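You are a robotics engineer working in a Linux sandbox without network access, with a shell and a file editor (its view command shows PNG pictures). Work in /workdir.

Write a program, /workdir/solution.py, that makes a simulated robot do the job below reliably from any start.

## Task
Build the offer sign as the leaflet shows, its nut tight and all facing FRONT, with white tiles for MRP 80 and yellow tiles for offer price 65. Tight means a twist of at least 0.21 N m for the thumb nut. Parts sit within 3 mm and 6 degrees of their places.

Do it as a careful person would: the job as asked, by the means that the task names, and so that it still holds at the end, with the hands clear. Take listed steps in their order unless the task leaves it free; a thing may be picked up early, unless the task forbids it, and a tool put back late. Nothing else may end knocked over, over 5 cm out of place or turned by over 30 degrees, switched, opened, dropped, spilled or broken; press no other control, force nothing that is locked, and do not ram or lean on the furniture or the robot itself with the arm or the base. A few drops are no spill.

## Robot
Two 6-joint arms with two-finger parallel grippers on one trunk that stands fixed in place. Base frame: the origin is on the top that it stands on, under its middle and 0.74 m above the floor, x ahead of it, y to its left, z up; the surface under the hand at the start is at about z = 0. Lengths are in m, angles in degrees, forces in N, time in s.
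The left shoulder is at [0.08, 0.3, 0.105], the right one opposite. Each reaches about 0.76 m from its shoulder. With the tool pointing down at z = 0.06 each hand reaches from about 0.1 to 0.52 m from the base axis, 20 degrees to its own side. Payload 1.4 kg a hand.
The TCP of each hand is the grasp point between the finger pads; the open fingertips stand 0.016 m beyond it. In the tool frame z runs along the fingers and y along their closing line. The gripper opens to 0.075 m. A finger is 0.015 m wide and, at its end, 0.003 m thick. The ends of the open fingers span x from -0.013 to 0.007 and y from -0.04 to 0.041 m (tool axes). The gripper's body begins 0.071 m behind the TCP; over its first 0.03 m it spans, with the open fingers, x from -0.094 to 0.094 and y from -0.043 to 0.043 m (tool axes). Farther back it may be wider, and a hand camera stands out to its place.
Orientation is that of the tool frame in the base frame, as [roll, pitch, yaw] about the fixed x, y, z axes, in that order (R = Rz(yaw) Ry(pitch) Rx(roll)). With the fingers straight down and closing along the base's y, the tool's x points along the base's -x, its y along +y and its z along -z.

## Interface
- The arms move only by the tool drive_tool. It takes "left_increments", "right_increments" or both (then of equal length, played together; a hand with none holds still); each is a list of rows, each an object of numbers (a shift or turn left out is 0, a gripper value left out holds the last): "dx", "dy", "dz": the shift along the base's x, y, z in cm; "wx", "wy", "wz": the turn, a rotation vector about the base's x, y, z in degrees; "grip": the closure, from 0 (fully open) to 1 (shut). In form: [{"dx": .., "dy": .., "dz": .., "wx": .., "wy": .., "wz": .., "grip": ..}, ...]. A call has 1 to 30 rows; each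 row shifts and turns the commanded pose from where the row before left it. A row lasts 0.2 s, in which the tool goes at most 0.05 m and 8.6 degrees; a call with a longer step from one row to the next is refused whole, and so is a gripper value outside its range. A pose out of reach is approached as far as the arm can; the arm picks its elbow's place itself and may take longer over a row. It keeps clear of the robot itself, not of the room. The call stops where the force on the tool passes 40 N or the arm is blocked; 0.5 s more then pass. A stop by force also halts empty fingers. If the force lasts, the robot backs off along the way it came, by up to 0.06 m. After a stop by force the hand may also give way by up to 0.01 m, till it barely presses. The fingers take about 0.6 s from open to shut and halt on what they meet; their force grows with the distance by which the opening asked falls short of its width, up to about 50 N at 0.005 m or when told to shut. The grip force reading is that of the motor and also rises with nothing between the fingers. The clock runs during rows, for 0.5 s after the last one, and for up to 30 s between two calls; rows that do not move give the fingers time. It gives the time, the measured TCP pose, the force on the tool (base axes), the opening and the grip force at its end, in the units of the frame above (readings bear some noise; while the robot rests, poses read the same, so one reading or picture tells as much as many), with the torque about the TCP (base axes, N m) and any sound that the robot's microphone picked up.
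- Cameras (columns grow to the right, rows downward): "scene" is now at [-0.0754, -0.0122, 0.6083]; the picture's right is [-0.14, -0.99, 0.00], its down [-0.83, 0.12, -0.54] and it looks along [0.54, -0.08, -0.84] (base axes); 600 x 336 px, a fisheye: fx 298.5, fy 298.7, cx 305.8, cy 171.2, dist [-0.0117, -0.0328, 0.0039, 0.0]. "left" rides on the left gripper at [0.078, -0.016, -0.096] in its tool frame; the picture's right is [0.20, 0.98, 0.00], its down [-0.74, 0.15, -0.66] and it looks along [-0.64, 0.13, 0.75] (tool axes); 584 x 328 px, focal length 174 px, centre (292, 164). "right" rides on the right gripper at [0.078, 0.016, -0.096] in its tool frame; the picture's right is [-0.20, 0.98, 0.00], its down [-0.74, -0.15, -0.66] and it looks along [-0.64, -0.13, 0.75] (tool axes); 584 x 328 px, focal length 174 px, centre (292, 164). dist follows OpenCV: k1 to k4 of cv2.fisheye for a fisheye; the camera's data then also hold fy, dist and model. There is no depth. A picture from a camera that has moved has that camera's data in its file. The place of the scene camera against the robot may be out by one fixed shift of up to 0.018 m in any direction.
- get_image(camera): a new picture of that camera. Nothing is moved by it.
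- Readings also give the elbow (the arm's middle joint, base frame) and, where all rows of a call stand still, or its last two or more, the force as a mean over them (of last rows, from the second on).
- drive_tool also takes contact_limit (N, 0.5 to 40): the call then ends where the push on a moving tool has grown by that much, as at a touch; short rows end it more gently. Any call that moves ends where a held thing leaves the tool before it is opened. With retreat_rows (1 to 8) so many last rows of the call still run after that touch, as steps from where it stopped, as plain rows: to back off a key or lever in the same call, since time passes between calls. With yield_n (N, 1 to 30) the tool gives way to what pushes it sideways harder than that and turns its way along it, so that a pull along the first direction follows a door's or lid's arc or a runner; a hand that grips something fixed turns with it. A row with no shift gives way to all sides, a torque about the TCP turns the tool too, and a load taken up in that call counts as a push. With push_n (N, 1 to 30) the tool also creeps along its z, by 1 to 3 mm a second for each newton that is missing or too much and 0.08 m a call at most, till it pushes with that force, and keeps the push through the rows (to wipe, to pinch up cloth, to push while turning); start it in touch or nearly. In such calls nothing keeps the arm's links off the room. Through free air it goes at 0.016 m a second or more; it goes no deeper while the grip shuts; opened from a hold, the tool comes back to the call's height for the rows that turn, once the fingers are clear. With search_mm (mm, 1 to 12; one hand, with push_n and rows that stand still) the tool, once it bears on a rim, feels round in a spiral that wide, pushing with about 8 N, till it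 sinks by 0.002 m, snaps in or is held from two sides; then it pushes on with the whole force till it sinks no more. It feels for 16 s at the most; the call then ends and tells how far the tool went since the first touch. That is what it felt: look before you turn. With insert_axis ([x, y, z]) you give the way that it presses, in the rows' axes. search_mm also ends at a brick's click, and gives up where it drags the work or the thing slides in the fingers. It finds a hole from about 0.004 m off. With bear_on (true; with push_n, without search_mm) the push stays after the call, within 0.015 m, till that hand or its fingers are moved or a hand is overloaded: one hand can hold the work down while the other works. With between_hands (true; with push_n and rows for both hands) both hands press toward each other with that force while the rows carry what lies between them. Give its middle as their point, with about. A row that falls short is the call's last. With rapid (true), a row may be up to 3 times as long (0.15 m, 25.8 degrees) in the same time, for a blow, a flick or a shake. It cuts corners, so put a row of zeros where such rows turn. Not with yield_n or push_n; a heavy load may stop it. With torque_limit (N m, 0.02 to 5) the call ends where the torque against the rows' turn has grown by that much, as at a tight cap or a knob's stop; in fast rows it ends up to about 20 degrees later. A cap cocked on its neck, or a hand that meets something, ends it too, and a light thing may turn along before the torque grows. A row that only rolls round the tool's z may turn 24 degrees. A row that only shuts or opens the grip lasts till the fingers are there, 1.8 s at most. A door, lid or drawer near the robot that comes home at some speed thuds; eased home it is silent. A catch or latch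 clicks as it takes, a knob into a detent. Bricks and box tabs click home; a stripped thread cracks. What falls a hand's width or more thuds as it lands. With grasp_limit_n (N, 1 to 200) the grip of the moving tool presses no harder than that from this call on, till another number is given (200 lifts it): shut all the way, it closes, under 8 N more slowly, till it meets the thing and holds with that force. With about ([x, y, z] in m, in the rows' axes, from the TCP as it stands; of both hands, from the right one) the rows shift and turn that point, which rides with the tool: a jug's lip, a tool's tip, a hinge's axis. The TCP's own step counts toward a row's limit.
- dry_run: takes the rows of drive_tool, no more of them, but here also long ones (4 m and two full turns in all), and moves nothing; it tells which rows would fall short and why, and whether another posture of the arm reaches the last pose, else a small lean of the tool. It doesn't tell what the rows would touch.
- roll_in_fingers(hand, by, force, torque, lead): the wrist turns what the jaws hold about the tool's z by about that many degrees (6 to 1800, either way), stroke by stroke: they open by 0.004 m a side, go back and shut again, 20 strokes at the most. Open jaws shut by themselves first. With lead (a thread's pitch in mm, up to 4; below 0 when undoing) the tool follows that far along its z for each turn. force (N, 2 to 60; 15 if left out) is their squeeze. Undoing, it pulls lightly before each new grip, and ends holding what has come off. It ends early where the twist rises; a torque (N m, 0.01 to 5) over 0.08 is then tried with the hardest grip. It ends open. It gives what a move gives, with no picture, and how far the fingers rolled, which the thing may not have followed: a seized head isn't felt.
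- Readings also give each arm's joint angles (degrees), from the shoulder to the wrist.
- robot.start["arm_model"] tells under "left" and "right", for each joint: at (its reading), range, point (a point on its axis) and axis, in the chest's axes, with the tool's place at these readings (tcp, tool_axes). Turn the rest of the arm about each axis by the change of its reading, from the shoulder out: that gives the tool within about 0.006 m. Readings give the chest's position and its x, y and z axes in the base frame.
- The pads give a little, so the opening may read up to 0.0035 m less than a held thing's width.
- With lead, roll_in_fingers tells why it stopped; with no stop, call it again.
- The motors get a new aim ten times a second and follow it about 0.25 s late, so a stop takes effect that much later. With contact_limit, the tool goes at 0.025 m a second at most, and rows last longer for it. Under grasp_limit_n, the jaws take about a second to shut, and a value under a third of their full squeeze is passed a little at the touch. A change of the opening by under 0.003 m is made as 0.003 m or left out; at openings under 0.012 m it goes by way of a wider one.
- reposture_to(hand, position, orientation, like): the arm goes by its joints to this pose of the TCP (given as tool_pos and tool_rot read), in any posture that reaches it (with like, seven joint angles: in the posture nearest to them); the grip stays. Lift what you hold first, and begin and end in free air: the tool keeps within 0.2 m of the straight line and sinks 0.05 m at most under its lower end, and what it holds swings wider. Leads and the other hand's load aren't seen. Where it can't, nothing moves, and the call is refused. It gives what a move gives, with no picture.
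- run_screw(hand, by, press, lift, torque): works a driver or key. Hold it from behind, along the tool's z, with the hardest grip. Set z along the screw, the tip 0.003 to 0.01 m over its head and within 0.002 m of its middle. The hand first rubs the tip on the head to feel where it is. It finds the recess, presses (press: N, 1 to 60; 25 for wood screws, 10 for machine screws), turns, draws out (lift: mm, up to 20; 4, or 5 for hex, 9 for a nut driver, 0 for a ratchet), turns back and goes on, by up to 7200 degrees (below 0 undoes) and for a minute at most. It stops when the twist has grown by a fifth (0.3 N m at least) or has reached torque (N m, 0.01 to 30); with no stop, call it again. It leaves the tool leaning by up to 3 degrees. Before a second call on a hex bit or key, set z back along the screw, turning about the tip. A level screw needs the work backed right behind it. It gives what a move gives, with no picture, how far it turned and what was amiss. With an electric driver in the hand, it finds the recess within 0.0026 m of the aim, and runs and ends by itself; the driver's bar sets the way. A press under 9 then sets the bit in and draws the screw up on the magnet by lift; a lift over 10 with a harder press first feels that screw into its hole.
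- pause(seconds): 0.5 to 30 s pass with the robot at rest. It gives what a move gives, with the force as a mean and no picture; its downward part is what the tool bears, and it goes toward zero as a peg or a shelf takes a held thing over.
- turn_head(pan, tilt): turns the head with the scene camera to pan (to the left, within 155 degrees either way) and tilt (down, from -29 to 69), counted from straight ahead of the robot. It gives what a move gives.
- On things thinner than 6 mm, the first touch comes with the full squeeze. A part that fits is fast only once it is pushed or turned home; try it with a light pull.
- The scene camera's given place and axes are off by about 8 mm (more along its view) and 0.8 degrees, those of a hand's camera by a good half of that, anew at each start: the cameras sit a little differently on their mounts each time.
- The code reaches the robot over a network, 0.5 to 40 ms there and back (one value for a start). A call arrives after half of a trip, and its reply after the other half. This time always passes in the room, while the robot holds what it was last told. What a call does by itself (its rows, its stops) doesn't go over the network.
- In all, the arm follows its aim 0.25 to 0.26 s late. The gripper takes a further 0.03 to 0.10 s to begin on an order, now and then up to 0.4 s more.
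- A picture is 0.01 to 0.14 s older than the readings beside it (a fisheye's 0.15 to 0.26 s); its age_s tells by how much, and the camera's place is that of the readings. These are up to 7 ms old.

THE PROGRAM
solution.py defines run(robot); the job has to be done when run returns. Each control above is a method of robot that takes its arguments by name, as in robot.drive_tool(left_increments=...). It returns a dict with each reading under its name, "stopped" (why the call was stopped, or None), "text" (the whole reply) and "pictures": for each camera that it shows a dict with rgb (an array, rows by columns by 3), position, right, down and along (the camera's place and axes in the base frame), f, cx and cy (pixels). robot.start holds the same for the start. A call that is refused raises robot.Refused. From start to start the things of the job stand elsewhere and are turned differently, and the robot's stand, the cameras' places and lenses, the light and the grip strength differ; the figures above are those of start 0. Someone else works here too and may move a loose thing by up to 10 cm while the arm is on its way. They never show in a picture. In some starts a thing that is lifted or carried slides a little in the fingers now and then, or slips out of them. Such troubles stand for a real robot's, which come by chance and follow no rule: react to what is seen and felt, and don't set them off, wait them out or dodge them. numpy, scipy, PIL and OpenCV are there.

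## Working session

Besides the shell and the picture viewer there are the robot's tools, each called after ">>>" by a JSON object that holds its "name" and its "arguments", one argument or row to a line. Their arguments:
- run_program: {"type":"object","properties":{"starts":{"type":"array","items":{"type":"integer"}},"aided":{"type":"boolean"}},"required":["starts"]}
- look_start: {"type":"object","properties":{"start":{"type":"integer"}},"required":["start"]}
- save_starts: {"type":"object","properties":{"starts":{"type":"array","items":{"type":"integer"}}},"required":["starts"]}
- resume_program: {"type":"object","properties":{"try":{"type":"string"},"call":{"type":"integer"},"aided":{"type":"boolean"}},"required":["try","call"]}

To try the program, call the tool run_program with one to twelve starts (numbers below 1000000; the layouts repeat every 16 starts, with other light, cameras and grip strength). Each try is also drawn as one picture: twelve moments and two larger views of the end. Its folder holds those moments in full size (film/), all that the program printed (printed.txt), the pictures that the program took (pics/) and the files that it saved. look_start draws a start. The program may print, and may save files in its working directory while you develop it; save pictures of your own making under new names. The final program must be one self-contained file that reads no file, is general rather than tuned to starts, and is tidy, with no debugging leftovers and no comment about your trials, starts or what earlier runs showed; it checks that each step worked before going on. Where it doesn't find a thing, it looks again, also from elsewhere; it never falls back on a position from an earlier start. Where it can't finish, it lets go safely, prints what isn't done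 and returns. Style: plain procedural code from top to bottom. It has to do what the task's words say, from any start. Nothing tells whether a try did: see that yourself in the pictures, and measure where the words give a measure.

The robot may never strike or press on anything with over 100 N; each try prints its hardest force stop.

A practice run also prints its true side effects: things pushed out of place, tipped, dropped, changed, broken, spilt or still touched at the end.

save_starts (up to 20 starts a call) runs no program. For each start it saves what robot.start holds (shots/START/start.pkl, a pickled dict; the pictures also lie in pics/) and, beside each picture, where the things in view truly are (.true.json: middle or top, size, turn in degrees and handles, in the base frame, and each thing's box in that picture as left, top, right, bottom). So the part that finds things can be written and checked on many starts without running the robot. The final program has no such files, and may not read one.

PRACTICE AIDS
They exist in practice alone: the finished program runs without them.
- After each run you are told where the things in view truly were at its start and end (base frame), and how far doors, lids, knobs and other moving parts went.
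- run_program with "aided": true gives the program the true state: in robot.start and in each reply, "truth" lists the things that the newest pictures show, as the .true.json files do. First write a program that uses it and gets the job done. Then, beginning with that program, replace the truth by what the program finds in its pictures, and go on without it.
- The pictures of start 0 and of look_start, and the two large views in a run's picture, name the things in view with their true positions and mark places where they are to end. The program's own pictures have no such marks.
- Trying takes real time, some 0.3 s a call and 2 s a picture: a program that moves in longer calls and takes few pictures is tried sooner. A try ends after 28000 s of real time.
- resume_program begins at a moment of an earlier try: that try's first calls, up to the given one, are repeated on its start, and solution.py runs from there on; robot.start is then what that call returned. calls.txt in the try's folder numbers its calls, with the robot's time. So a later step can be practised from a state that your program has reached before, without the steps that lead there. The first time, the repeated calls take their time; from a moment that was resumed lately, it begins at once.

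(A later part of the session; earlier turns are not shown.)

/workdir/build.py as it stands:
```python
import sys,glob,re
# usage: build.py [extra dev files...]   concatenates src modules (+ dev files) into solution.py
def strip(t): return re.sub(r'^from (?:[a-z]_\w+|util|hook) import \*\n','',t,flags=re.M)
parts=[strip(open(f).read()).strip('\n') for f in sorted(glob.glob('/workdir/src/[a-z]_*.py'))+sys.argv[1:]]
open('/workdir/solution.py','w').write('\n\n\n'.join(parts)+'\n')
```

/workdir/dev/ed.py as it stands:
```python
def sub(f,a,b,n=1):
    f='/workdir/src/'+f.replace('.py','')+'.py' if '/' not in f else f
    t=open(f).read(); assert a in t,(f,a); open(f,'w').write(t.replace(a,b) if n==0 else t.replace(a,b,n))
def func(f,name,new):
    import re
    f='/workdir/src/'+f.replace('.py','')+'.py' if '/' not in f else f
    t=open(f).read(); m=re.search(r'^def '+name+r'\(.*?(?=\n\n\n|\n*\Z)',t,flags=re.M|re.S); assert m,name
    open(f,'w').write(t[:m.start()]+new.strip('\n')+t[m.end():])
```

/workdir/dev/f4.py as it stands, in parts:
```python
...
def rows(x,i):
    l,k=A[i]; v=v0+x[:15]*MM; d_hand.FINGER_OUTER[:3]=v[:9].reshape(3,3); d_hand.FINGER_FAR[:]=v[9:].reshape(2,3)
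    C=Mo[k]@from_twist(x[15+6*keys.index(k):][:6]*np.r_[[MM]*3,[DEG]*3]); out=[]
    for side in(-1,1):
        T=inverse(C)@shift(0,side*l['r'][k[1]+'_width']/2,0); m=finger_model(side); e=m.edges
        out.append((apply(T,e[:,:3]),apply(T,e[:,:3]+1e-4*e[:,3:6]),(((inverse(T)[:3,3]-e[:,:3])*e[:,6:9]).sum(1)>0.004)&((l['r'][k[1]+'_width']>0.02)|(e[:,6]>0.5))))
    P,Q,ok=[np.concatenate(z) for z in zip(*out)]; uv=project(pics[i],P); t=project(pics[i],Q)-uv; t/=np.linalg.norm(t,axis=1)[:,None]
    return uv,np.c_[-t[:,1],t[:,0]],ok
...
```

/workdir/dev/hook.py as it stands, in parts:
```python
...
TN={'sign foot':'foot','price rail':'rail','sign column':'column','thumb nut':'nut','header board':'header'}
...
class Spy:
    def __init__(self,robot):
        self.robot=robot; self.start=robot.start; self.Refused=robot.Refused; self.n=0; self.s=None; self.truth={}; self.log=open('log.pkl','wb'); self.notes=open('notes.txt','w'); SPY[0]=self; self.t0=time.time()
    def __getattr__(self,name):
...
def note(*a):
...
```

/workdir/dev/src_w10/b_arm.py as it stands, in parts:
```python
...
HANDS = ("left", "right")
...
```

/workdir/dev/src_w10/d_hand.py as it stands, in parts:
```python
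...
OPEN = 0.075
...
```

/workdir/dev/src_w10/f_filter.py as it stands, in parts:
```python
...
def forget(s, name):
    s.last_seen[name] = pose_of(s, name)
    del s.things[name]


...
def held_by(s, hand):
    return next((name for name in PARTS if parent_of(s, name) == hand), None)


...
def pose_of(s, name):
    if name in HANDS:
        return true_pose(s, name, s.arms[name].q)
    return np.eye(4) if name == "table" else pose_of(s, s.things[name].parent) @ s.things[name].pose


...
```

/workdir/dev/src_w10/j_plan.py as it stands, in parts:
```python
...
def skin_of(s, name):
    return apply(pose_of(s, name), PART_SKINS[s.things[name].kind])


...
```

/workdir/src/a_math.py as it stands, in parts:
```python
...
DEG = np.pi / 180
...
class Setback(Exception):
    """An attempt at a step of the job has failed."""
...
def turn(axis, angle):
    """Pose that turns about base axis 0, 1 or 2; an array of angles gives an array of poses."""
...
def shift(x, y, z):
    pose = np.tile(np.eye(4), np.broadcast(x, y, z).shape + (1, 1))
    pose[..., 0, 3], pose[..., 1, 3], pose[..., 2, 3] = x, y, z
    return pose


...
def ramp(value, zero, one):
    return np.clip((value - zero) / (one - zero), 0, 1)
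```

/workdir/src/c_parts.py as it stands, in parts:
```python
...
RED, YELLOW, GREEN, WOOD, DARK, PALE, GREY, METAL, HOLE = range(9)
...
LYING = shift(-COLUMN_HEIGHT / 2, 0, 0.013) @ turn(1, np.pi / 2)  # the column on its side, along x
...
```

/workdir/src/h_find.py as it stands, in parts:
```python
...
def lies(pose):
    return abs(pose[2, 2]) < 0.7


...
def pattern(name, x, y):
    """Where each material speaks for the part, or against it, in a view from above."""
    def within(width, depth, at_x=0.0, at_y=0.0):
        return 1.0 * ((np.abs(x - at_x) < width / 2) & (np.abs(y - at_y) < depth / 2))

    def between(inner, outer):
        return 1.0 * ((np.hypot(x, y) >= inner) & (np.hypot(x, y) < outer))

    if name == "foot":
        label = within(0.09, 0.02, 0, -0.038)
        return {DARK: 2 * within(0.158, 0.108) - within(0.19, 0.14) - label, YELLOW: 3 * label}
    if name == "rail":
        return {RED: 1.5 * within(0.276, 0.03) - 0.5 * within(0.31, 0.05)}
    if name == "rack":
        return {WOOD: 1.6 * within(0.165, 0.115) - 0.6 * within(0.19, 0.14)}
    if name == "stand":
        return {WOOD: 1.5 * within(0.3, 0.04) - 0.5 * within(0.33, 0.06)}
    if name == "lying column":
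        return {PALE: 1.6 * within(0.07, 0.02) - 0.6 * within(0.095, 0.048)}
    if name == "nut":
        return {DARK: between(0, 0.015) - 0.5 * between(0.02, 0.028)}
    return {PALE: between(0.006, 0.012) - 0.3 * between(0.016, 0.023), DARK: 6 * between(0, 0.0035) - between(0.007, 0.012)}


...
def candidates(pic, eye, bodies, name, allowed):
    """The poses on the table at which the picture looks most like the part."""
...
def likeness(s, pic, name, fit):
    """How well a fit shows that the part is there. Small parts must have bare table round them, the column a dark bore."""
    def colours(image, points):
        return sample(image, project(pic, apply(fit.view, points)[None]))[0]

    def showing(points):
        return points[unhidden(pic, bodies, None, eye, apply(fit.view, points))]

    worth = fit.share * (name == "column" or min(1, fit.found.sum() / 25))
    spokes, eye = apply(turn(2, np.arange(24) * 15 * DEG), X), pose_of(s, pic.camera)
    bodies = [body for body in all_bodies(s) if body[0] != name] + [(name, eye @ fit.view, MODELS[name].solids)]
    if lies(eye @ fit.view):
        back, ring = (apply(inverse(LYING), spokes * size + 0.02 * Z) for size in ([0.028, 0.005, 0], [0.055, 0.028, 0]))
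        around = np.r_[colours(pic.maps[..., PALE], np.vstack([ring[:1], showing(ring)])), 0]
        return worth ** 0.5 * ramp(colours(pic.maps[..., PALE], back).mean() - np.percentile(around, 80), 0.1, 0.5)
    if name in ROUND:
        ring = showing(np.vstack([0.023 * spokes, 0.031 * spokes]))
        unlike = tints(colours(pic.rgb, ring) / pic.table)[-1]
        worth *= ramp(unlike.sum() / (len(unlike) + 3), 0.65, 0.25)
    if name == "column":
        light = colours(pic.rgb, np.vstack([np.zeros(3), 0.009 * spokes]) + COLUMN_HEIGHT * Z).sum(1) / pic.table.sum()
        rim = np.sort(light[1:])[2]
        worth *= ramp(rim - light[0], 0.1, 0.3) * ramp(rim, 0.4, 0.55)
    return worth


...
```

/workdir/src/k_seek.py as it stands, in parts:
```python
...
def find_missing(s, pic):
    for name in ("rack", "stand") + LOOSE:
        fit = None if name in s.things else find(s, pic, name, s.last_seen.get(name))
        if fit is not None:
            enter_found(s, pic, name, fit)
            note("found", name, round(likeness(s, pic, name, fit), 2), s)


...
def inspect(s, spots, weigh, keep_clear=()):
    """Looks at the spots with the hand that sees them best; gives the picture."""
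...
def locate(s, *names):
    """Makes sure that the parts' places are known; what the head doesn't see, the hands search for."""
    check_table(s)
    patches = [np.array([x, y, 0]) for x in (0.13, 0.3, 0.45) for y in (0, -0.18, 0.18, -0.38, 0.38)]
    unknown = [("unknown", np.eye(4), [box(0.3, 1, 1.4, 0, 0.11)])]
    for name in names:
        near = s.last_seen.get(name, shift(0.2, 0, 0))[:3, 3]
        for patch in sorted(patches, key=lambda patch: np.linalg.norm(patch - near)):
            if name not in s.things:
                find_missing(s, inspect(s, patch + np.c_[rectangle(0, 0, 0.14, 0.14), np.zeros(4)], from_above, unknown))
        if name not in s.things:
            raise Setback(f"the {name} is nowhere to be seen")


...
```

```bash
cd /workdir/dev; cat > e3.py <<'E'
from ed import *
sub('h_find','''    if name == "rack":
        poses += [pose @ turn(2, np.pi) for pose in poses]
    if name == "column" and near is not None:
        poses += [pose @ LYING for pose in candidates(pic, eye, bodies, "lying column", allowed)]
''','''    if name == "rack":
        poses += [pose @ turn(2, np.pi) for pose in poses]
    if name == "column" and near is not None:
        poses += [pose @ shift(x, 0, 0) @ turn(2, flip) @ LYING for x in (-0.006, 0, 0.006) for flip in (0, np.pi)
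                  for pose in candidates(pic, eye, bodies, "lying column", allowed)]
''')
sub('h_find','''        poses += [pose @ shift(x, 0, 0) @ turn(2, flip) @ LYING for x in (-0.006, 0, 0.006) for flip in (0, np.pi)
                  for pose in candidates(pic, eye, bodies, "lying column", allowed)]
''','''        for pose in candidates(pic, eye, bodies, "lying column", allowed):
            poses += [pose @ shift(x, 0, 0) @ turn(2, flip) @ LYING for x in (-0.006, 0, 0.006) for flip in (0, np.pi)]
''')
sub('h_find','''([0.028, 0.005, 0], [0.055, 0.028, 0]))
        around = np.r_[colours(pic.maps[..., PALE], np.vstack([ring[:1], showing(ring)])), 0]
        return worth ** 0.5 * ramp(colours(pic.maps[..., PALE], back).mean() - np.percentile(around, 80), 0.1, 0.5)''',
'''([0.028, 0.004, 0], [0.052, 0.028, 0]))
        back, ring = (colours(pic.maps[..., PALE], points) for points in (back, np.vstack([ring[:1], showing(ring)])))
        return (worth * (0.5 + 0.5 * fit.lengthwise)) ** 0.5 * ramp(np.percentile(back, 30) - np.percentile(ring, 85), 0, 0.4)''')
E
python e3.py; python t22.py 32/50:182,192+27/10:56,58 | uniq | grep -v "like 0.[0-4]"
cat > drop.py <<'E'
DROPS={'column':2,'rail':2,'nut':1}
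_call=Spy.__getattr__
def _dropping(self,name):
    call=_call(self,name)
    if name!='drive_tool': return call
    def drive_tool(**k):
        s=self.s
        for hand in HANDS:
            load=held_by(s,hand); rows=k.get(hand+'_increments')
            if rows and load and DROPS.get(load,0)>0 and getattr(self,'carrying',False):
                z=s.reading[hand+'_tool_pos'][2]+np.cumsum([r.get('dz',0) for r in rows])/100
                low=skin_of(s,load)[:,2].min()+z-s.reading[hand+'_tool_pos'][2]
                at=np.flatnonzero(low>self.height)
                if len(at):
                    DROPS[load]-=1; i=at[0]; rows=[dict(r) for r in rows[:i+3]]; rows[i]['grip']=float(1-(s.arms[hand].width+0.005)/OPEN)
                    call(**{hand+'_increments':rows}); r=call(**{hand+'_increments':[{'grip':1.0}]})
                    t=[x for x in self.robot.get_image(camera='scene').get('truth',[]) if TN.get(x['name'])==load]
                    note('DROPPED',load,'from',round(low[i],3),'tool',r[hand+'_tool_pos'],[(x['centre'],x['yaw']) for x in t])
                    return {**r,'stopped':'the held thing left the tool'}
        return call(**k)
    return drive_tool
Spy.__getattr__=_dropping
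_carry_to=carry_to
def carry_to(s,name,pose):
    s.robot.carrying=True; s.robot.height=np.random.default_rng().uniform(0.045,0.1)
    try: _carry_to(s,name,pose)
    finally: s.robot.carrying=False
def tighten_nut(s): raise SystemExit
_run=run
def run(robot):
    try: _run(robot)
    except SystemExit: pass
E
sed -i 's/self.robot=robot; self.start=robot.start;/self.robot=robot; self.carrying=False; self.start=robot.start;/' hook.py
cd ..; python build.py dev/hook.py dev/drop.py; python -c "import solution"
```

```text
32/50 182 scene [(array([188.,   1.,  12.]), 85.0)] last [241.   2. 133.]
    lying [190.   5.  13.] yaw 2 share 0.53 len 0.72 like 0.68
    lying [198.   5.  13.] yaw 1 share 0.51 len 0.75 like 0.67
    lying [222.  -0.  13.] yaw -0 share 0.53 len 0.21 like 0.52
    lying [208.   7.  13.] yaw 178 share 0.45 len 0.26 like 0.53
    lying [209.   7.  13.] yaw 178 share 0.45 len 0.31 like 0.54
  -> colu:0.52 [189.9   5.6  13. ] 1.0s
     self ('left', np.float64(1.0)) 0.1s
     rod ('left', np.float64(1.0)) 0.2s
32/50 192 scene [(array([188.,   1.,  12.]), 85.0)] last [209.  69.   0.]
    lying [190.   5.  13.] yaw 1 share 0.49 len 0.70 like 0.65
    lying [207.   8.  13.] yaw 178 share 0.46 len 0.28 like 0.54
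    lying [198.   5.  13.] yaw 1 share 0.49 len 0.75 like 0.66
    lying [207.   8.  13.] yaw 177 share 0.46 len 0.28 like 0.54
    lying [199.   7.  13.] yaw 1 share 0.46 len 0.78 like 0.64
    lying [208.  -0.  13.] yaw -179 share 0.69 len 0.38 like 0.69
    lying [221.  -0.  13.] yaw -0 share 0.55 len 0.27 like 0.59
    lying [209.  -0.  13.] yaw 180 share 0.68 len 0.34 like 0.68
  -> colu:0.69 [208.3  -0.5  13. ] 1.1s
     self ('right', np.float64(1.0)) 0.1s
     rod ('left', np.float64(0.83)) 0.5s
27/10 56 scene [(array([ 146., -284.,   12.]), 85.0)] last [ 271. -347.  169.]
    lying [ 146. -282.   13.] yaw 0 share 0.70 len 0.96 like 0.83
    lying [ 146. -281.   13.] yaw 179 share 0.68 len 0.71 like 0.76
    lying [ 147. -281.   13.] yaw -0 share 0.72 len 0.97 like 0.84
    lying [ 147. -281.   13.] yaw 179 share 0.74 len 0.61 like 0.77
    lying [ 159. -281.   13.] yaw -1 share 0.53 len 0.41 like 0.61
  -> colu:0.76 [ 146.  -280.7   13. ] 0.9s
     self None 1.8s
     rod None 2.8s
27/10 58 right [(array([ 146., -284.,   12.]), 85.0)] last [ 271. -347.  169.]
    lying [ 142. -288.   13.] yaw -179 share 0.53 len 0.55 like 0.64
    lying [ 139. -289.   13.] yaw 2 share 0.48 len 0.22 like 0.54
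    lying [ 149. -286.   13.] yaw 175 share 0.98 len 0.99 like 0.99
    lying [ 139. -289.   13.] yaw 2 share 0.52 len 0.22 like 0.56
    lying [ 156. -288.   13.] yaw 179 share 0.51 len 0.59 like 0.64
    lying [ 580. -417.   13.] yaw -24 share 0.76 len 0.65 like 0.79
    lying [ 575. -415.   13.] yaw -24 share 0.64 len 0.48 like 0.69
  -> colu:0.98 [ 148.8 -286.    13. ] 0.7s
     self None 1.8s
     rod None 2.8s
```

```bash
cd /workdir/dev; cat > e4.py <<'E'
from ed import *
sub('h_find','''        for pose in candidates(pic, eye, bodies, "lying column", allowed):
            poses += [pose @ shift(x, 0, 0) @ turn(2, flip) @ LYING for x in (-0.006, 0, 0.006) for flip in (0, np.pi)]
''','''        x, y, yaw = s.random.normal(0, [0.005, 0.002, 3 * DEG], (20, 3)).T  # its sheen has edges of its own
        tries = shift(x, y, 0) @ turn(2, yaw + np.arange(20) * np.pi) @ LYING
        poses += [pose @ step for pose in candidates(pic, eye, bodies, "lying column", allowed) for step in tries]
''')
sub('k_seek','''        if name not in s.things:
            raise Setback(f"the {name} is nowhere to be seen")
''','''        if name in s.things and lies(pose_of(s, name)):
            pic = inspect(s, skin_of(s, name), from_above)
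            forget(s, name)
            find_missing(s, pic)
            if name not in s.things:
                s.lookalikes.append(s.last_seen[name])
        if name not in s.things:
            raise Setback(f"the {name} is nowhere to be seen")
''')
E
python e4.py; python t22.py 32/50:182,192+27/10:56,58 | uniq | grep -v "like "; cd ..; python build.py dev/hook.py dev/drop.py; python -c "import solution"
```

```text
32/50 182 scene [(array([188.,   1.,  12.]), 85.0)] last [241.   2. 133.]
  -> colu:0.89 [198.   1.  13.] 1.9s
     self ('left', np.float64(1.0)) 0.1s
     rod ('left', np.float64(0.71)) 0.5s
32/50 192 scene [(array([188.,   1.,  12.]), 85.0)] last [209.  69.   0.]
  -> colu:0.89 [198.    1.1  13. ] 1.9s
     self ('right', np.float64(0.66)) 0.9s
     rod ('left', np.float64(0.39)) 1.4s
27/10 56 scene [(array([ 146., -284.,   12.]), 85.0)] last [ 271. -347.  169.]
  -> colu:0.73 [ 146.2 -280.5   13. ] 1.9s
     self None 1.6s
     rod None 2.6s
27/10 58 right [(array([ 146., -284.,   12.]), 85.0)] last [ 271. -347.  169.]
  -> colu:0.98 [ 148.8 -286.    13. ] 1.4s
     self None 2.0s
     rod None 3.1s
```

>>> {"name": "run_program", "arguments": {
  "starts": [53,54,55,56,57,58,59,60,61,62,63,64],
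  "aided": true
}}

```text
start 53: the program ran to its end; ended at 451 s after 259 calls; force stops 0; side effects: none; picture: runs/033_start53/film.png
truly, at the start (base frame, m): sign foot middle [0.349, -0.065, 0.068], turned 176.0 degrees; sign column middle [0.349, 0.051, 0.035], turned 30.0 degrees; price rail middle [0.142, -0.099, 0.017], turned 107.0 degrees; zero tile middle [0.24, -0.19, 0.037], turned -90.0 degrees; eight tile middle [0.24, -0.29, 0.037], turned -90.0 degrees; five tile middle [0.31, -0.19, 0.037], turned -90.0 degrees; six tile middle [0.31, -0.24, 0.037], turned -90.0 degrees; header board middle [0.335, 0.222, 0.071], turned 0.0 degrees; thumb nut middle [0.244, 0.073, 0.008], turned 46.0 degrees; seven tile middle [0.31, -0.29, 0.037], turned -90.0 degrees; three tile middle [0.24, -0.24, 0.037], turned -90.0 degrees; rose soap carton middle [0.371, 0.46, 0.043], turned -93.0 degrees; flush block carton middle [0.449, 0.46, 0.035], turned -88.0 degrees; moth ball carton middle [0.293, 0.46, 0.037], turned -89.0 degrees; air freshener carton middle [0.215, 0.46, 0.039], turned -86.0 degrees; rose soap carton middle [0.371, 0.555, 0.043], turned -88.0 degrees
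truly, at the end (base frame, m): sign foot middle [0.353, -0.037, 0.068], turned -133.0 degrees; sign column middle [0.303, 0.11, 0.035], turned 19.0 degrees; price rail middle [0.19, -0.075, 0.014], turned 90.0 degrees; zero tile middle [0.24, -0.19, 0.037], turned -90.0 degrees; eight tile middle [0.24, -0.29, 0.037], turned -90.0 degrees; five tile middle [0.31, -0.19, 0.037], turned -90.0 degrees; six tile middle [0.31, -0.24, 0.037], turned -90.0 degrees; thumb nut middle [0.244, 0.073, 0.008], turned 46.0 degrees; three tile middle [0.243, -0.24, 0.037], turned -90.0 degrees; seven tile middle [0.31, -0.29, 0.037], turned -90.0 degrees; oats carton middle [0.345, -0.575, 0.02], turned -87.0 degrees; salt carton middle [0.245, -0.575, 0.018], turned -94.0 degrees; shoe polish carton middle [0.145, -0.575, 0.015], turned -85.0 degrees; leaflet middle [0.599, -0.055, 0.133], turned -83.0 degrees; brown carton left top flap middle [0.335, -0.795, 0.009], turned to 0.0 degrees (shut 90.0, open 0.0)
truly, parts that move: brown carton left top flap turns from 90 (shut) to 0 (open) degrees: 0 at the start, 0 to 0 on the way, 0 at the end
Setback: the rail slipped out
Setback: the rail doesn't show where it was
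Setback: the fingers didn't close on the rail
Setback: something has been moved
Setback: the rail doesn't show where it was
Setback: the rail doesn't show where it was
Setback: the rail doesn't show where it was
Setback: the rail doesn't show where it was
Not done: mount failed

start 54: the program ran to its end; ended at 778 s after 577 calls; force stops 0; side effects: none; picture: runs/033_start54/film.png
truly, at the start (base frame, m): sign foot middle [0.286, 0.032, 0.068], turned -171.0 degrees; sign column middle [0.382, 0.36, 0.035], turned 127.0 degrees; price rail middle [0.283, -0.069, 0.017], turned -180.0 degrees; zero tile middle [0.19, -0.14, 0.037], turned -90.0 degrees; eight tile middle [0.19, -0.24, 0.037], turned -90.0 degrees; five tile middle [0.26, -0.14, 0.037], turned -90.0 degrees; six tile middle [0.26, -0.19, 0.037], turned -90.0 degrees; header board middle [0.285, 0.278, 0.071], turned 0.0 degrees; thumb nut middle [0.232, 0.19, 0.008], turned -90.0 degrees; seven tile middle [0.26, -0.24, 0.037], turned -90.0 degrees; flush block carton middle [0.399, 0.51, 0.035], turned -88.0 degrees; rose soap carton middle [0.321, 0.51, 0.043], turned -93.0 degrees; three tile middle [0.19, -0.19, 0.037], turned -90.0 degrees; oats carton middle [0.295, -0.525, 0.02], turned -87.0 degrees; moth ball carton middle [0.243, 0.51, 0.037], turned -89.0 degrees; salt carton middle [0.195, -0.525, 0.018], turned -94.0 degrees
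truly, at the end (base frame, m): sign foot middle [0.181, 0.071, 0.068], turned -67.0 degrees; sign column middle [0.18, 0.072, 0.051], turned 58.0 degrees; price rail middle [0.181, 0.07, 0.103], turned -67.0 degrees; zero tile middle [0.19, -0.14, 0.037], turned -90.0 degrees; eight tile middle [0.19, -0.24, 0.037], turned -90.0 degrees; five tile middle [0.26, -0.14, 0.037], turned -90.0 degrees; six tile middle [0.26, -0.19, 0.037], turned -90.0 degrees; header board middle [0.285, 0.278, 0.071], turned 0.0 degrees; thumb nut middle [0.181, 0.071, 0.135], turned 23.0 degrees; three tile middle [0.19, -0.19, 0.037], turned -90.0 degrees; seven tile middle [0.26, -0.24, 0.037], turned -90.0 degrees; leaflet middle [0.578, -0.021, 0.133], turned -91.0 degrees; salt carton middle [0.195, -0.525, 0.018], turned -94.0 degrees
truly, parts that move: brown carton left top flap turns from 90 (shut) to 0 (open) degrees: 0 at the start, 0 to 0 on the way, 0 at the end; brown carton left wall turns from 90 (shut) to 0 (open) degrees: 2 at the start, 2 to 2 on the way, 2 at the end
Setback: the column slipped out
Setback: the column slipped out
Setback: the rail slipped out
Setback: the rail slipped out
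Setback: the nut slipped out

start 55: the program crashed; ended at 744 s after 410 calls; force stops 0; side effects: none; picture: runs/033_start55/film.png
truly, at the start (base frame, m): sign foot middle [0.166, 0.052, 0.068], turned 90.0 degrees; sign column middle [0.382, -0.04, 0.035], turned -171.0 degrees; price rail middle [0.438, 0.038, 0.017], turned 92.0 degrees; zero tile middle [0.19, -0.14, 0.037], turned -90.0 degrees; eight tile middle [0.19, -0.24, 0.037], turned -90.0 degrees; five tile middle [0.26, -0.14, 0.037], turned -90.0 degrees; six tile middle [0.26, -0.19, 0.037], turned -90.0 degrees; header board middle [0.285, 0.278, 0.071], turned 0.0 degrees; thumb nut middle [0.287, 0.078, 0.008], turned -7.0 degrees; seven tile middle [0.26, -0.24, 0.037], turned -90.0 degrees; flush block carton middle [0.399, 0.51, 0.035], turned -88.0 degrees; rose soap carton middle [0.321, 0.51, 0.043], turned -93.0 degrees; three tile middle [0.19, -0.19, 0.037], turned -90.0 degrees; oats carton middle [0.295, -0.525, 0.02], turned -87.0 degrees; moth ball carton middle [0.243, 0.51, 0.037], turned -89.0 degrees; leaflet middle [0.571, -0.059, 0.133], turned -90.0 degrees
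truly, at the end (base frame, m): sign foot middle [0.188, 0.039, 0.068], turned -26.0 degrees; sign column middle [0.392, -0.067, 0.012], turned 87.0 degrees; price rail middle [0.349, 0.064, 0.017], turned -115.0 degrees; zero tile middle [0.19, -0.14, 0.037], turned -90.0 degrees; eight tile middle [0.19, -0.24, 0.037], turned -90.0 degrees; five tile middle [0.26, -0.14, 0.037], turned -90.0 degrees; six tile middle [0.26, -0.19, 0.037], turned -90.0 degrees; header board middle [0.285, 0.278, 0.071], turned 0.0 degrees; thumb nut middle [0.318, 0.121, 0.008], turned 3.0 degrees; leaflet middle [0.571, -0.059, 0.133], turned -90.0 degrees; seven tile middle [0.26, -0.24, 0.037], turned -90.0 degrees; three tile middle [0.19, -0.19, 0.037], turned -90.0 degrees; oats carton middle [0.295, -0.525, 0.02], turned -87.0 degrees; salt carton middle [0.195, -0.525, 0.018], turned -94.0 degrees; shoe polish carton middle [0.095, -0.525, 0.015], turned -85.0 degrees; brown carton left top flap middle [0.285, -0.745, 0.009], turned to 0.0 degrees (shut 90.0, open 0.0)
truly, parts that move: brown carton left top flap turns from 90 (shut) to 0 (open) degrees: 0 at the start, 0 to 0 on the way, 0 at the end; brown carton left wall turns from 90 (shut) to 0 (open) degrees: 2 at the start, 2 to 2 on the way, 2 at the end
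there is no spot to set the rail aside
Setback: the rail slipped out
Setback: the column slipped out
Setback: the column slipped out
Traceback (most recent call last):
  File "solution.py", line 2600, in run
    try: _run(robot)
         ~~~~^^^^^^^
  File "solution.py", line 2496, in run
    build(s)
    ~~~~~^^^
  File "solution.py", line 2487, in build
    persist(s, mount, steps[k:])
    ~~~~~~~^^^^^^^^^^^^^^^^^^^^^
  File "solution.py", line 2470, in persist
    return action(s, *arguments)
  File "solution.py", line 2316, in mount
    pick(s, name, carry)
    ~~~~^^^^^^^^^^^^^^^^
  File "solution.py", line 1727, in pick
    approach(s, name, hand, carry.hold, carry.hover, carry.kind.opening)
    ~~~~~~~~^^^^^^^^^^^^^^^^^^^^^^^^^^^^^^^^^^^^^^^^^^^^^^^^^^^^^^^^^^^^
  File "solution.py", line 1701, in approach
    look_before_grasp(s, hand, name, k == 0)
    ~~~~~~~~~~~~~~~~~^^^^^^^^^^^^^^^^^^^^^^^
  File "solution.py", line 1682, in look_before_grasp
    if pic.doubtful and look(s, "scene").moved:
                        ~~~~^^^^^^^^^^^^
  File "solution.py", line 1432, in look
    pic.moved = [name for name in pic.doubtful if camera == "scene" and catch_up(s, pic, name)]
                                                                        ~~~~~~~~^^^^^^^^^^^^^^
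  File "solution.py", line 1409, in catch_up
    fit = find(s, pic, name, pose_of(s, name))
  File "solution.py", line 984, in find
    if fits_well(fit) and likeness(s, pic, name, fit) > best_score:
                          ~~~~~~~~^^^^^^^^^^^^^^^^^^^
  File "solution.py", line 1026, in likeness
    unlike = tints(colours(pic.rgb, ring) / pic.table)[-1]
                   ~~~~~~~^^^^^^^^^^^^^^^
  File "solution.py", line 1012, in colours
    return sample(image, project(pic, apply(fit.view, points)[None]))[0]
           ~~~~~~^^^^^^^^^^^^^^^^^^^^^^^^^^^^^^^^^^^^^^^^^^^^^^^^^^^^
  File "solution.py", line 413, in sample
    return cv2.remap(image, pixels[..., 0], pixels[..., 1], cv2.INTER_LINEAR, borderMode=cv2.BORDER_REPLICATE)
           ~~~~~~~~~^^^^^^^^^^^^^^^^^^^^^^^^^^^^^^^^^^^^^^^^^^^^^^^^^^^^^^^^^^^^^^^^^^^^^^^^^^^^^^^^^^^^^^^^^^
cv2.error: OpenCV(4.12.0) /io/opencv/modules/imgproc/src/imgwarp.cpp:1703: error: (-215:Assertion failed) !_map1.empty() in function 'remap'

start 56: the program ran to its end; ended at 1485 s after 878 calls; force stops 0; side effects: none; picture: runs/033_start56/film.png
truly, at the start (base frame, m): sign foot middle [0.283, 0.006, 0.068], turned 3.0 degrees; sign column middle [0.216, 0.131, 0.035], turned -20.0 degrees; price rail middle [0.465, -0.017, 0.017], turned 83.0 degrees; zero tile middle [0.29, -0.19, 0.037], turned -90.0 degrees; eight tile middle [0.29, -0.29, 0.037], turned -90.0 degrees; five tile middle [0.36, -0.19, 0.037], turned -90.0 degrees; six tile middle [0.36, -0.24, 0.037], turned -90.0 degrees; header board middle [0.385, 0.222, 0.071], turned 0.0 degrees; thumb nut middle [0.365, 0.159, 0.008], turned 111.0 degrees; seven tile middle [0.36, -0.29, 0.037], turned -90.0 degrees; three tile middle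 [0.29, -0.24, 0.037], turned -90.0 degrees; rose soap carton middle [0.421, 0.46, 0.043], turned -93.0 degrees; moth ball carton middle [0.343, 0.46, 0.037], turned -89.0 degrees; flush block carton middle [0.499, 0.46, 0.035], turned -88.0 degrees; rose soap carton middle [0.421, 0.555, 0.043], turned -88.0 degrees; moth ball carton middle [0.343, 0.555, 0.037], turned -93.0 degrees
truly, at the end (base frame, m): sign foot middle [0.203, -0.062, 0.068], turned -27.0 degrees; price rail middle [0.204, -0.062, 0.103], turned -27.0 degrees; zero tile middle [0.29, -0.19, 0.037], turned -90.0 degrees; eight tile middle [0.29, -0.29, 0.037], turned -90.0 degrees; five tile middle [0.36, -0.19, 0.037], turned -90.0 degrees; six tile middle [0.36, -0.24, 0.037], turned -90.0 degrees; header board middle [0.385, 0.222, 0.071], turned 0.0 degrees; thumb nut middle [0.203, -0.062, 0.128], turned 56.0 degrees; rose soap carton middle [0.421, 0.46, 0.043], turned -93.0 degrees; flush block carton middle [0.499, 0.46, 0.035], turned -88.0 degrees; moth ball carton middle [0.343, 0.46, 0.037], turned -89.0 degrees; rose soap carton middle [0.421, 0.555, 0.043], turned -88.0 degrees; flush block carton middle [0.499, 0.555, 0.035], turned -92.0 degrees; moth ball carton middle [0.343, 0.555, 0.037], turned -93.0 degrees; air freshener carton middle [0.265, 0.46, 0.039], turned -86.0 degrees; air freshener carton middle [0.265, 0.555, 0.039], turned -89.0 degrees
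truly, parts that move: brown carton left wall turns from 90 (shut) to 0 (open) degrees: 2 at the start, 2 to 2 on the way, 2 at the end; brown carton left top flap turns from 90 (shut) to 0 (open) degrees: 0 at the start, 0 to 0 on the way, 0 at the end
Setback: the column slipped out
Setback: the column slipped out
Setback: the rail slipped out
Setback: the rail slipped out
Setback: the nut slipped out
Setback: the nut doesn't show where it was
Setback: the nut isn't where it was put
Setback: the nut is nowhere to be seen
Setback: the nut is nowhere to be seen
Setback: the nut is nowhere to be seen
Setback: the nut is nowhere to be seen
Setback: the nut is nowhere to be seen
Not done: mount failed

start 57: the program ran to its end; ended at 761 s after 512 calls; force stops 0; side effects: none; picture: runs/033_start57/film.png
truly, at the start (base frame, m): sign foot middle [0.42, -0.021, 0.068], turned 177.0 degrees; sign column middle [0.1, -0.022, 0.035], turned -21.0 degrees; price rail middle [0.399, -0.281, 0.017], turned -91.0 degrees; zero tile middle [0.24, -0.29, 0.037], turned -90.0 degrees; eight tile middle [0.24, -0.39, 0.037], turned -90.0 degrees; five tile middle [0.31, -0.29, 0.037], turned -90.0 degrees; six tile middle [0.31, -0.34, 0.037], turned -90.0 degrees; header board middle [0.335, 0.125, 0.071], turned 0.0 degrees; thumb nut middle [0.261, -0.011, 0.008], turned 91.0 degrees; rose soap carton middle [0.371, 0.36, 0.043], turned -93.0 degrees; flush block carton middle [0.449, 0.36, 0.035], turned -88.0 degrees; moth ball carton middle [0.293, 0.36, 0.037], turned -89.0 degrees; seven tile middle [0.31, -0.39, 0.037], turned -90.0 degrees; rose soap carton middle [0.371, 0.455, 0.043], turned -88.0 degrees; three tile middle [0.24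, -0.34, 0.037], turned -90.0 degrees; flush block carton middle [0.449, 0.455, 0.035], turned -92.0 degrees
truly, at the end (base frame, m): sign foot middle [0.22, -0.052, 0.068], turned 109.0 degrees; sign column middle [0.22, -0.053, 0.051], turned 51.0 degrees; price rail middle [0.416, -0.163, 0.014], turned -43.0 degrees; zero tile middle [0.24, -0.29, 0.037], turned -90.0 degrees; eight tile middle [0.24, -0.39, 0.037], turned -90.0 degrees; five tile middle [0.31, -0.29, 0.037], turned -90.0 degrees; six tile middle [0.31, -0.34, 0.037], turned -90.0 degrees; header board middle [0.335, 0.125, 0.071], turned 0.0 degrees; thumb nut middle [0.121, 0.077, 0.008], turned 97.0 degrees; leaflet middle [0.628, -0.085, 0.133], turned -89.0 degrees; three tile middle [0.24, -0.34, 0.037], turned -90.0 degrees; seven tile middle [0.31, -0.39, 0.037], turned -90.0 degrees; rose soap carton middle [0.371, 0.455, 0.043], turned -88.0 degrees; moth ball carton middle [0.293, 0.455, 0.037], turned -93.0 degrees; rose soap carton middle [0.371, 0.36, 0.043], turned -93.0 degrees; moth ball carton middle [0.293, 0.36, 0.037], turned -89.0 degrees
Setback: the rail's lettering can't be made out
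Setback: the nut slipped out
Setback: the nut doesn't show where it was
Setback: the column slipped out
Setback: the column slipped out
Setback: the rail slipped out
Setback: the rail doesn't show where it was
Setback: the rail doesn't show where it was
Setback: something has been moved
Setback: the rail's lettering can't be made out
Setback: the rail's lettering can't be made out
Setback: the rail doesn't show where it was
Setback: the rail doesn't show where it was
Not done: mount failed

start 58: the program ran to its end; ended at 1243 s after 1042 calls; force stops 0; side effects: sign column is still touched; picture: runs/033_start58/film.png
truly, at the start (base frame, m): sign foot middle [0.254, -0.202, 0.068], turned -12.0 degrees; sign column middle [0.163, -0.331, 0.035], turned 130.0 degrees; price rail middle [0.453, -0.243, 0.017], turned -86.0 degrees; zero tile middle [0.29, -0.34, 0.037], turned -90.0 degrees; eight tile middle [0.29, -0.44, 0.037], turned -90.0 degrees; five tile middle [0.36, -0.34, 0.037], turned -90.0 degrees; six tile middle [0.36, -0.39, 0.037], turned -90.0 degrees; header board middle [0.385, 0.075, 0.071], turned 0.0 degrees; thumb nut middle [0.246, -0.022, 0.008], turned 82.0 degrees; rose soap carton middle [0.421, 0.31, 0.043], turned -93.0 degrees; moth ball carton middle [0.343, 0.31, 0.037], turned -89.0 degrees; flush block carton middle [0.499, 0.31, 0.035], turned -88.0 degrees; rose soap carton middle [0.421, 0.405, 0.043], turned -88.0 degrees; moth ball carton middle [0.343, 0.405, 0.037], turned -93.0 degrees; air freshener carton middle [0.265, 0.31, 0.039], turned -86.0 degrees; three tile middle [0.29, -0.39, 0.037], turned -90.0 degrees
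truly, at the end (base frame, m): sign foot middle [0.29, -0.156, 0.068], turned -13.0 degrees; sign column middle [0.29, -0.155, 0.177], turned 168.0 degrees; price rail middle [0.453, -0.243, 0.017], turned -86.0 degrees; zero tile middle [0.29, -0.34, 0.037], turned -90.0 degrees; eight tile middle [0.29, -0.44, 0.037], turned -90.0 degrees; five tile middle [0.36, -0.34, 0.037], turned -90.0 degrees; six tile middle [0.36, -0.39, 0.037], turned -90.0 degrees; header board middle [0.385, 0.075, 0.071], turned 0.0 degrees; three tile middle [0.29, -0.39, 0.037], turned -90.0 degrees; leaflet middle [0.664, -0.209, 0.133], turned -92.0 degrees; seven tile middle [0.36, -0.44, 0.037], turned -90.0 degrees; flush block carton middle [0.499, 0.31, 0.035], turned -88.0 degrees; rose soap carton middle [0.421, 0.31, 0.043], turned -93.0 degrees; moth ball carton middle [0.343, 0.31, 0.037], turned -89.0 degrees
Setback: the column slipped out
Setback: the column slipped out
Setback: the column doesn't go in
Setback: the column doesn't go in
Setback: the column doesn't go in
Setback: the column doesn't go in
Setback: the column doesn't go in
Setback: the column doesn't go in
Not done: mount failed

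start 59: the program ran to its end; ended at 1091 s after 921 calls; force stops 0; side effects: sign column is still touched; picture: runs/033_start59/film.png
truly, at the start (base frame, m): sign foot middle [0.32, -0.145, 0.068], turned 82.0 degrees; sign column middle [0.181, -0.178, 0.035], turned -78.0 degrees; price rail middle [0.441, -0.243, 0.017], turned 99.0 degrees; zero tile middle [0.29, -0.34, 0.037], turned -90.0 degrees; eight tile middle [0.29, -0.44, 0.037], turned -90.0 degrees; five tile middle [0.36, -0.34, 0.037], turned -90.0 degrees; six tile middle [0.36, -0.39, 0.037], turned -90.0 degrees; header board middle [0.385, 0.075, 0.071], turned 0.0 degrees; thumb nut middle [0.244, -0.018, 0.008], turned 56.0 degrees; rose soap carton middle [0.421, 0.31, 0.043], turned -93.0 degrees; moth ball carton middle [0.343, 0.31, 0.037], turned -89.0 degrees; flush block carton middle [0.499, 0.31, 0.035], turned -88.0 degrees; rose soap carton middle [0.421, 0.405, 0.043], turned -88.0 degrees; moth ball carton middle [0.343, 0.405, 0.037], turned -93.0 degrees; air freshener carton middle [0.265, 0.31, 0.039], turned -86.0 degrees; three tile middle [0.29, -0.39, 0.037], turned -90.0 degrees
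truly, at the end (base frame, m): sign foot middle [0.272, -0.125, 0.068], turned 81.0 degrees; sign column middle [0.272, -0.127, 0.174], turned 171.0 degrees; price rail middle [0.441, -0.243, 0.017], turned 99.0 degrees; zero tile middle [0.29, -0.34, 0.037], turned -90.0 degrees; eight tile middle [0.29, -0.44, 0.037], turned -90.0 degrees; five tile middle [0.36, -0.34, 0.037], turned -90.0 degrees; six tile middle [0.36, -0.39, 0.037], turned -90.0 degrees; header board middle [0.385, 0.075, 0.071], turned 0.0 degrees; three tile middle [0.29, -0.39, 0.037], turned -90.0 degrees; moth ball carton middle [0.343, 0.31, 0.037], turned -89.0 degrees; air freshener carton middle [0.265, 0.31, 0.039], turned -86.0 degrees; rose soap carton middle [0.421, 0.31, 0.043], turned -93.0 degrees; seven tile middle [0.36, -0.44, 0.037], turned -90.0 degrees; flush block carton middle [0.499, 0.31, 0.035], turned -88.0 degrees; leaflet middle [0.629, -0.275, 0.133], turned -99.0 degrees; rose soap carton middle [0.421, 0.405, 0.043], turned -88.0 degrees
Setback: the column slipped out
Setback: the column slipped out
Setback: the column doesn't go in
Setback: the column doesn't go in
Setback: the column doesn't go in
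Setback: the column doesn't go in
Setback: the column doesn't go in
Setback: the column doesn't go in
Not done: mount failed

start 60: the program ran to its end; ended at 768 s after 490 calls; force stops 0; side effects: none; picture: runs/033_start60/film.png
truly, at the start (base frame, m): sign foot middle [0.21, 0.082, 0.068], turned 142.0 degrees; sign column middle [0.265, -0.113, 0.035], turned -36.0 degrees; price rail middle [0.464, -0.178, 0.017], turned 110.0 degrees; zero tile middle [0.29, -0.19, 0.037], turned -90.0 degrees; eight tile middle [0.29, -0.29, 0.037], turned -90.0 degrees; five tile middle [0.36, -0.19, 0.037], turned -90.0 degrees; six tile middle [0.36, -0.24, 0.037], turned -90.0 degrees; header board middle [0.385, 0.222, 0.071], turned 0.0 degrees; thumb nut middle [0.367, 0.073, 0.008], turned -118.0 degrees; seven tile middle [0.36, -0.29, 0.037], turned -90.0 degrees; three tile middle [0.29, -0.24, 0.037], turned -90.0 degrees; rose soap carton middle [0.421, 0.46, 0.043], turned -93.0 degrees; moth ball carton middle [0.343, 0.46, 0.037], turned -89.0 degrees; flush block carton middle [0.499, 0.46, 0.035], turned -88.0 degrees; air freshener carton middle [0.265, 0.46, 0.039], turned -86.0 degrees; rose soap carton middle [0.421, 0.555, 0.043], turned -88.0 degrees
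truly, at the end (base frame, m): sign foot middle [0.175, 0.033, 0.068], turned -51.0 degrees; sign column middle [0.174, 0.033, 0.051], turned -118.0 degrees; price rail middle [0.452, -0.181, 0.014], turned 108.0 degrees; zero tile middle [0.29, -0.19, 0.037], turned -90.0 degrees; eight tile middle [0.29, -0.29, 0.037], turned -90.0 degrees; five tile middle [0.36, -0.19, 0.037], turned -90.0 degrees; six tile middle [0.36, -0.24, 0.037], turned -90.0 degrees; header board middle [0.385, 0.222, 0.071], turned 0.0 degrees; thumb nut middle [0.367, 0.073, 0.008], turned -118.0 degrees; seven tile middle [0.36, -0.29, 0.037], turned -90.0 degrees; three tile middle [0.29, -0.24, 0.037], turned -90.0 degrees; leaflet middle [0.665, -0.062, 0.133], turned -87.0 degrees; moth ball carton middle [0.343, 0.46, 0.037], turned -89.0 degrees; air freshener carton middle [0.265, 0.46, 0.039], turned -86.0 degrees; rose soap carton middle [0.421, 0.46, 0.043], turned -93.0 degrees; moth ball carton middle [0.343, 0.555, 0.037], turned -93.0 degrees
truly, parts that move: brown carton left top flap turns from 90 (shut) to 0 (open) degrees: 0 at the start, 0 to 0 on the way, 0 at the end; brown carton left wall turns from 90 (shut) to 0 (open) degrees: 2 at the start, 2 to 2 on the way, 2 at the end
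Setback: the column slipped out
Setback: the column slipped out
Setback: the rail slipped out
Setback: the rail slipped out
Setback: something has been moved
Setback: the rail doesn't show where it was
Setback: the rail doesn't show where it was
Setback: the rail doesn't show where it was
Setback: the rail doesn't show where it was
Setback: the rail doesn't show where it was
Not done: mount failed

start 61: the program ran to its end; ended at 341 s after 196 calls; force stops 0; side effects: none; picture: runs/033_start61/film.png
truly, at the start (base frame, m): sign foot middle [0.21, 0.008, 0.068], turned -59.0 degrees; sign column middle [0.455, 0.366, 0.035], turned -69.0 degrees; price rail middle [0.485, -0.129, 0.017], turned -92.0 degrees; zero tile middle [0.29, -0.14, 0.037], turned -90.0 degrees; eight tile middle [0.29, -0.24, 0.037], turned -90.0 degrees; five tile middle [0.36, -0.14, 0.037], turned -90.0 degrees; six tile middle [0.36, -0.19, 0.037], turned -90.0 degrees; header board middle [0.385, 0.275, 0.071], turned 0.0 degrees; thumb nut middle [0.399, 0.13, 0.008], turned 32.0 degrees; seven tile middle [0.36, -0.24, 0.037], turned -90.0 degrees; three tile middle [0.29, -0.19, 0.037], turned -90.0 degrees; rose soap carton middle [0.421, 0.51, 0.043], turned -93.0 degrees; moth ball carton middle [0.343, 0.51, 0.037], turned -89.0 degrees; oats carton middle [0.395, -0.525, 0.02], turned -87.0 degrees; flush block carton middle [0.499, 0.51, 0.035], turned -88.0 degrees; air freshener carton middle [0.265, 0.51, 0.039], turned -86.0 degrees
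truly, at the end (base frame, m): sign foot middle [0.181, 0.02, 0.068], turned -88.0 degrees; sign column middle [0.521, 0.344, 0.012], turned 107.0 degrees; price rail middle [0.465, -0.224, 0.017], turned -92.0 degrees; zero tile middle [0.29, -0.14, 0.037], turned -90.0 degrees; eight tile middle [0.29, -0.24, 0.037], turned -90.0 degrees; five tile middle [0.36, -0.14, 0.037], turned -90.0 degrees; six tile middle [0.36, -0.19, 0.037], turned -90.0 degrees; header board middle [0.385, 0.275, 0.071], turned 0.0 degrees; thumb nut middle [0.399, 0.13, 0.008], turned 32.0 degrees; flush block carton middle [0.499, 0.51, 0.035], turned -88.0 degrees; rose soap carton middle [0.421, 0.51, 0.043], turned -93.0 degrees; flush block carton middle [0.499, 0.605, 0.035], turned -92.0 degrees; rose soap carton middle [0.421, 0.605, 0.043], turned -88.0 degrees; moth ball carton middle [0.343, 0.51, 0.037], turned -89.0 degrees; salt carton middle [0.295, -0.525, 0.018], turned -94.0 degrees; oats carton middle [0.395, -0.525, 0.02], turned -87.0 degrees
truly, parts that move: brown carton left wall turns from 90 (shut) to 0 (open) degrees: 2 at the start, 2 to 2 on the way, 2 at the end; brown carton left top flap turns from 90 (shut) to 0 (open) degrees: 0 at the start, 0 to 0 on the way, 0 at the end
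Setback: the rail's lettering can't be made out
Setback: the column slipped out
Setback: the column is nowhere to be seen
Setback: there is no spot to set the column aside
Setback: the column is nowhere to be seen
Setback: the column is nowhere to be seen
Setback: the column is nowhere to be seen
Setback: the column is nowhere to be seen
Not done: mount failed

start 62: the program ran to its end; ended at 633 s after 377 calls; force stops 0; side effects: none; picture: runs/033_start62/film.png
truly, at the start (base frame, m): sign foot middle [0.342, -0.166, 0.068], turned 14.0 degrees; sign column middle [0.25, -0.051, 0.035], turned 130.0 degrees; price rail middle [0.176, -0.196, 0.017], turned -94.0 degrees; zero tile middle [0.29, -0.29, 0.037], turned -90.0 degrees; eight tile middle [0.29, -0.39, 0.037], turned -90.0 degrees; five tile middle [0.36, -0.29, 0.037], turned -90.0 degrees; six tile middle [0.36, -0.34, 0.037], turned -90.0 degrees; header board middle [0.385, 0.125, 0.071], turned 0.0 degrees; thumb nut middle [0.319, 0.024, 0.008], turned -134.0 degrees; rose soap carton middle [0.421, 0.36, 0.043], turned -93.0 degrees; moth ball carton middle [0.343, 0.36, 0.037], turned -89.0 degrees; seven tile middle [0.36, -0.39, 0.037], turned -90.0 degrees; three tile middle [0.29, -0.34, 0.037], turned -90.0 degrees; flush block carton middle [0.499, 0.36, 0.035], turned -88.0 degrees; air freshener carton middle [0.265, 0.36, 0.039], turned -86.0 degrees; rose soap carton middle [0.421, 0.455, 0.043], turned -88.0 degrees
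truly, at the end (base frame, m): sign foot middle [0.271, -0.098, 0.068], turned -114.0 degrees; sign column middle [0.232, 0.023, 0.035], turned 107.0 degrees; price rail middle [0.176, -0.185, 0.014], turned -66.0 degrees; zero tile middle [0.29, -0.29, 0.037], turned -90.0 degrees; eight tile middle [0.29, -0.39, 0.037], turned -90.0 degrees; five tile middle [0.36, -0.29, 0.037], turned -90.0 degrees; six tile middle [0.36, -0.34, 0.037], turned -90.0 degrees; header board middle [0.385, 0.125, 0.071], turned 0.0 degrees; thumb nut middle [0.319, 0.024, 0.008], turned -134.0 degrees; three tile middle [0.29, -0.34, 0.037], turned -90.0 degrees; moth ball carton middle [0.343, 0.455, 0.037], turned -93.0 degrees; air freshener carton middle [0.265, 0.455, 0.039], turned -89.0 degrees; rose soap carton middle [0.421, 0.455, 0.043], turned -88.0 degrees; moth ball carton middle [0.343, 0.36, 0.037], turned -89.0 degrees; seven tile middle [0.36, -0.39, 0.037], turned -90.0 degrees; air freshener carton middle [0.265, 0.36, 0.039], turned -86.0 degrees
Setback: the rail slipped out
Setback: the rail doesn't show where it was
Setback: the rail doesn't show where it was
Setback: the rail doesn't show where it was
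Setback: the rail doesn't show where it was
Setback: there is no place to build the sign
Setback: the fingers didn't close on the rail
Setback: the fingers didn't close on the rail
Not done: mount failed

start 63: the program ran to its end; ended at 646 s after 465 calls; force stops 0; side effects: none; picture: runs/033_start63/film.png
truly, at the start (base frame, m): sign foot middle [0.279, -0.18, 0.068], turned -78.0 degrees; sign column middle [0.238, 0.014, 0.035], turned 146.0 degrees; price rail middle [0.433, -0.106, 0.017], turned 99.0 degrees; zero tile middle [0.29, -0.34, 0.037], turned -90.0 degrees; eight tile middle [0.29, -0.44, 0.037], turned -90.0 degrees; five tile middle [0.36, -0.34, 0.037], turned -90.0 degrees; six tile middle [0.36, -0.39, 0.037], turned -90.0 degrees; header board middle [0.385, 0.075, 0.071], turned 0.0 degrees; thumb nut middle [0.332, -0.022, 0.008], turned 7.0 degrees; rose soap carton middle [0.421, 0.31, 0.043], turned -93.0 degrees; moth ball carton middle [0.343, 0.31, 0.037], turned -89.0 degrees; flush block carton middle [0.499, 0.31, 0.035], turned -88.0 degrees; rose soap carton middle [0.421, 0.405, 0.043], turned -88.0 degrees; moth ball carton middle [0.343, 0.405, 0.037], turned -93.0 degrees; air freshener carton middle [0.265, 0.31, 0.039], turned -86.0 degrees; three tile middle [0.29, -0.39, 0.037], turned -90.0 degrees
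truly, at the end (base frame, m): sign foot middle [0.259, -0.19, 0.068], turned 16.0 degrees; sign column middle [0.258, -0.19, 0.051], turned -7.0 degrees; price rail middle [0.26, -0.191, 0.103], turned 15.0 degrees; zero tile middle [0.29, -0.34, 0.037], turned -90.0 degrees; eight tile middle [0.29, -0.44, 0.037], turned -90.0 degrees; five tile middle [0.36, -0.34, 0.037], turned -90.0 degrees; six tile middle [0.36, -0.39, 0.037], turned -90.0 degrees; header board middle [0.385, 0.075, 0.071], turned 0.0 degrees; thumb nut middle [0.259, -0.19, 0.135], turned 24.0 degrees; three tile middle [0.29, -0.39, 0.037], turned -90.0 degrees; seven tile middle [0.36, -0.44, 0.037], turned -90.0 degrees; leaflet middle [0.618, -0.326, 0.133], turned -84.0 degrees; air freshener carton middle [0.265, 0.31, 0.039], turned -86.0 degrees
Setback: the column slipped out
Setback: the column slipped out
Setback: the rail slipped out
Setback: something has been moved
Setback: the rail slipped out
Setback: the nut slipped out

start 64: the program ran to its end; ended at 541 s after 376 calls; force stops 0; side effects: none; picture: runs/033_start64/film.png
truly, at the start (base frame, m): sign foot middle [0.274, -0.118, 0.068], turned -17.0 degrees; sign column middle [0.416, 0.25, 0.035], turned -88.0 degrees; price rail middle [0.453, -0.142, 0.017], turned 114.0 degrees; zero tile middle [0.29, -0.29, 0.037], turned -90.0 degrees; eight tile middle [0.29, -0.39, 0.037], turned -90.0 degrees; five tile middle [0.36, -0.29, 0.037], turned -90.0 degrees; six tile middle [0.36, -0.34, 0.037], turned -90.0 degrees; header board middle [0.385, 0.125, 0.071], turned 0.0 degrees; thumb nut middle [0.319, 0.044, 0.008], turned 93.0 degrees; rose soap carton middle [0.421, 0.36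, 0.043], turned -93.0 degrees; moth ball carton middle [0.343, 0.36, 0.037], turned -89.0 degrees; seven tile middle [0.36, -0.39, 0.037], turned -90.0 degrees; three tile middle [0.29, -0.34, 0.037], turned -90.0 degrees; flush block carton middle [0.499, 0.36, 0.035], turned -88.0 degrees; air freshener carton middle [0.265, 0.36, 0.039], turned -86.0 degrees; rose soap carton middle [0.421, 0.455, 0.043], turned -88.0 degrees
truly, at the end (base frame, m): sign foot middle [0.202, -0.106, 0.068], turned -107.0 degrees; sign column middle [0.201, -0.106, 0.051], turned -150.0 degrees; price rail middle [0.202, -0.106, 0.103], turned -108.0 degrees; zero tile middle [0.29, -0.29, 0.037], turned -90.0 degrees; eight tile middle [0.29, -0.39, 0.037], turned -90.0 degrees; five tile middle [0.36, -0.29, 0.037], turned -90.0 degrees; six tile middle [0.36, -0.34, 0.037], turned -90.0 degrees; header board middle [0.385, 0.125, 0.071], turned 0.0 degrees; thumb nut middle [0.202, -0.106, 0.135], turned 145.0 degrees; three tile middle [0.29, -0.34, 0.037], turned -90.0 degrees; air freshener carton middle [0.265, 0.36, 0.039], turned -86.0 degrees; seven tile middle [0.36, -0.39, 0.037], turned -90.0 degrees; rose soap carton middle [0.421, 0.36, 0.043], turned -93.0 degrees; air freshener carton middle [0.265, 0.455, 0.039], turned -89.0 degrees; moth ball carton middle [0.343, 0.455, 0.037], turned -93.0 degrees; flush block carton middle [0.499, 0.36, 0.035], turned -88.0 degrees
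Setback: the column slipped out
Setback: the column slipped out
Setback: the rail slipped out
Setback: the rail slipped out
Setback: the nut slipped out
```

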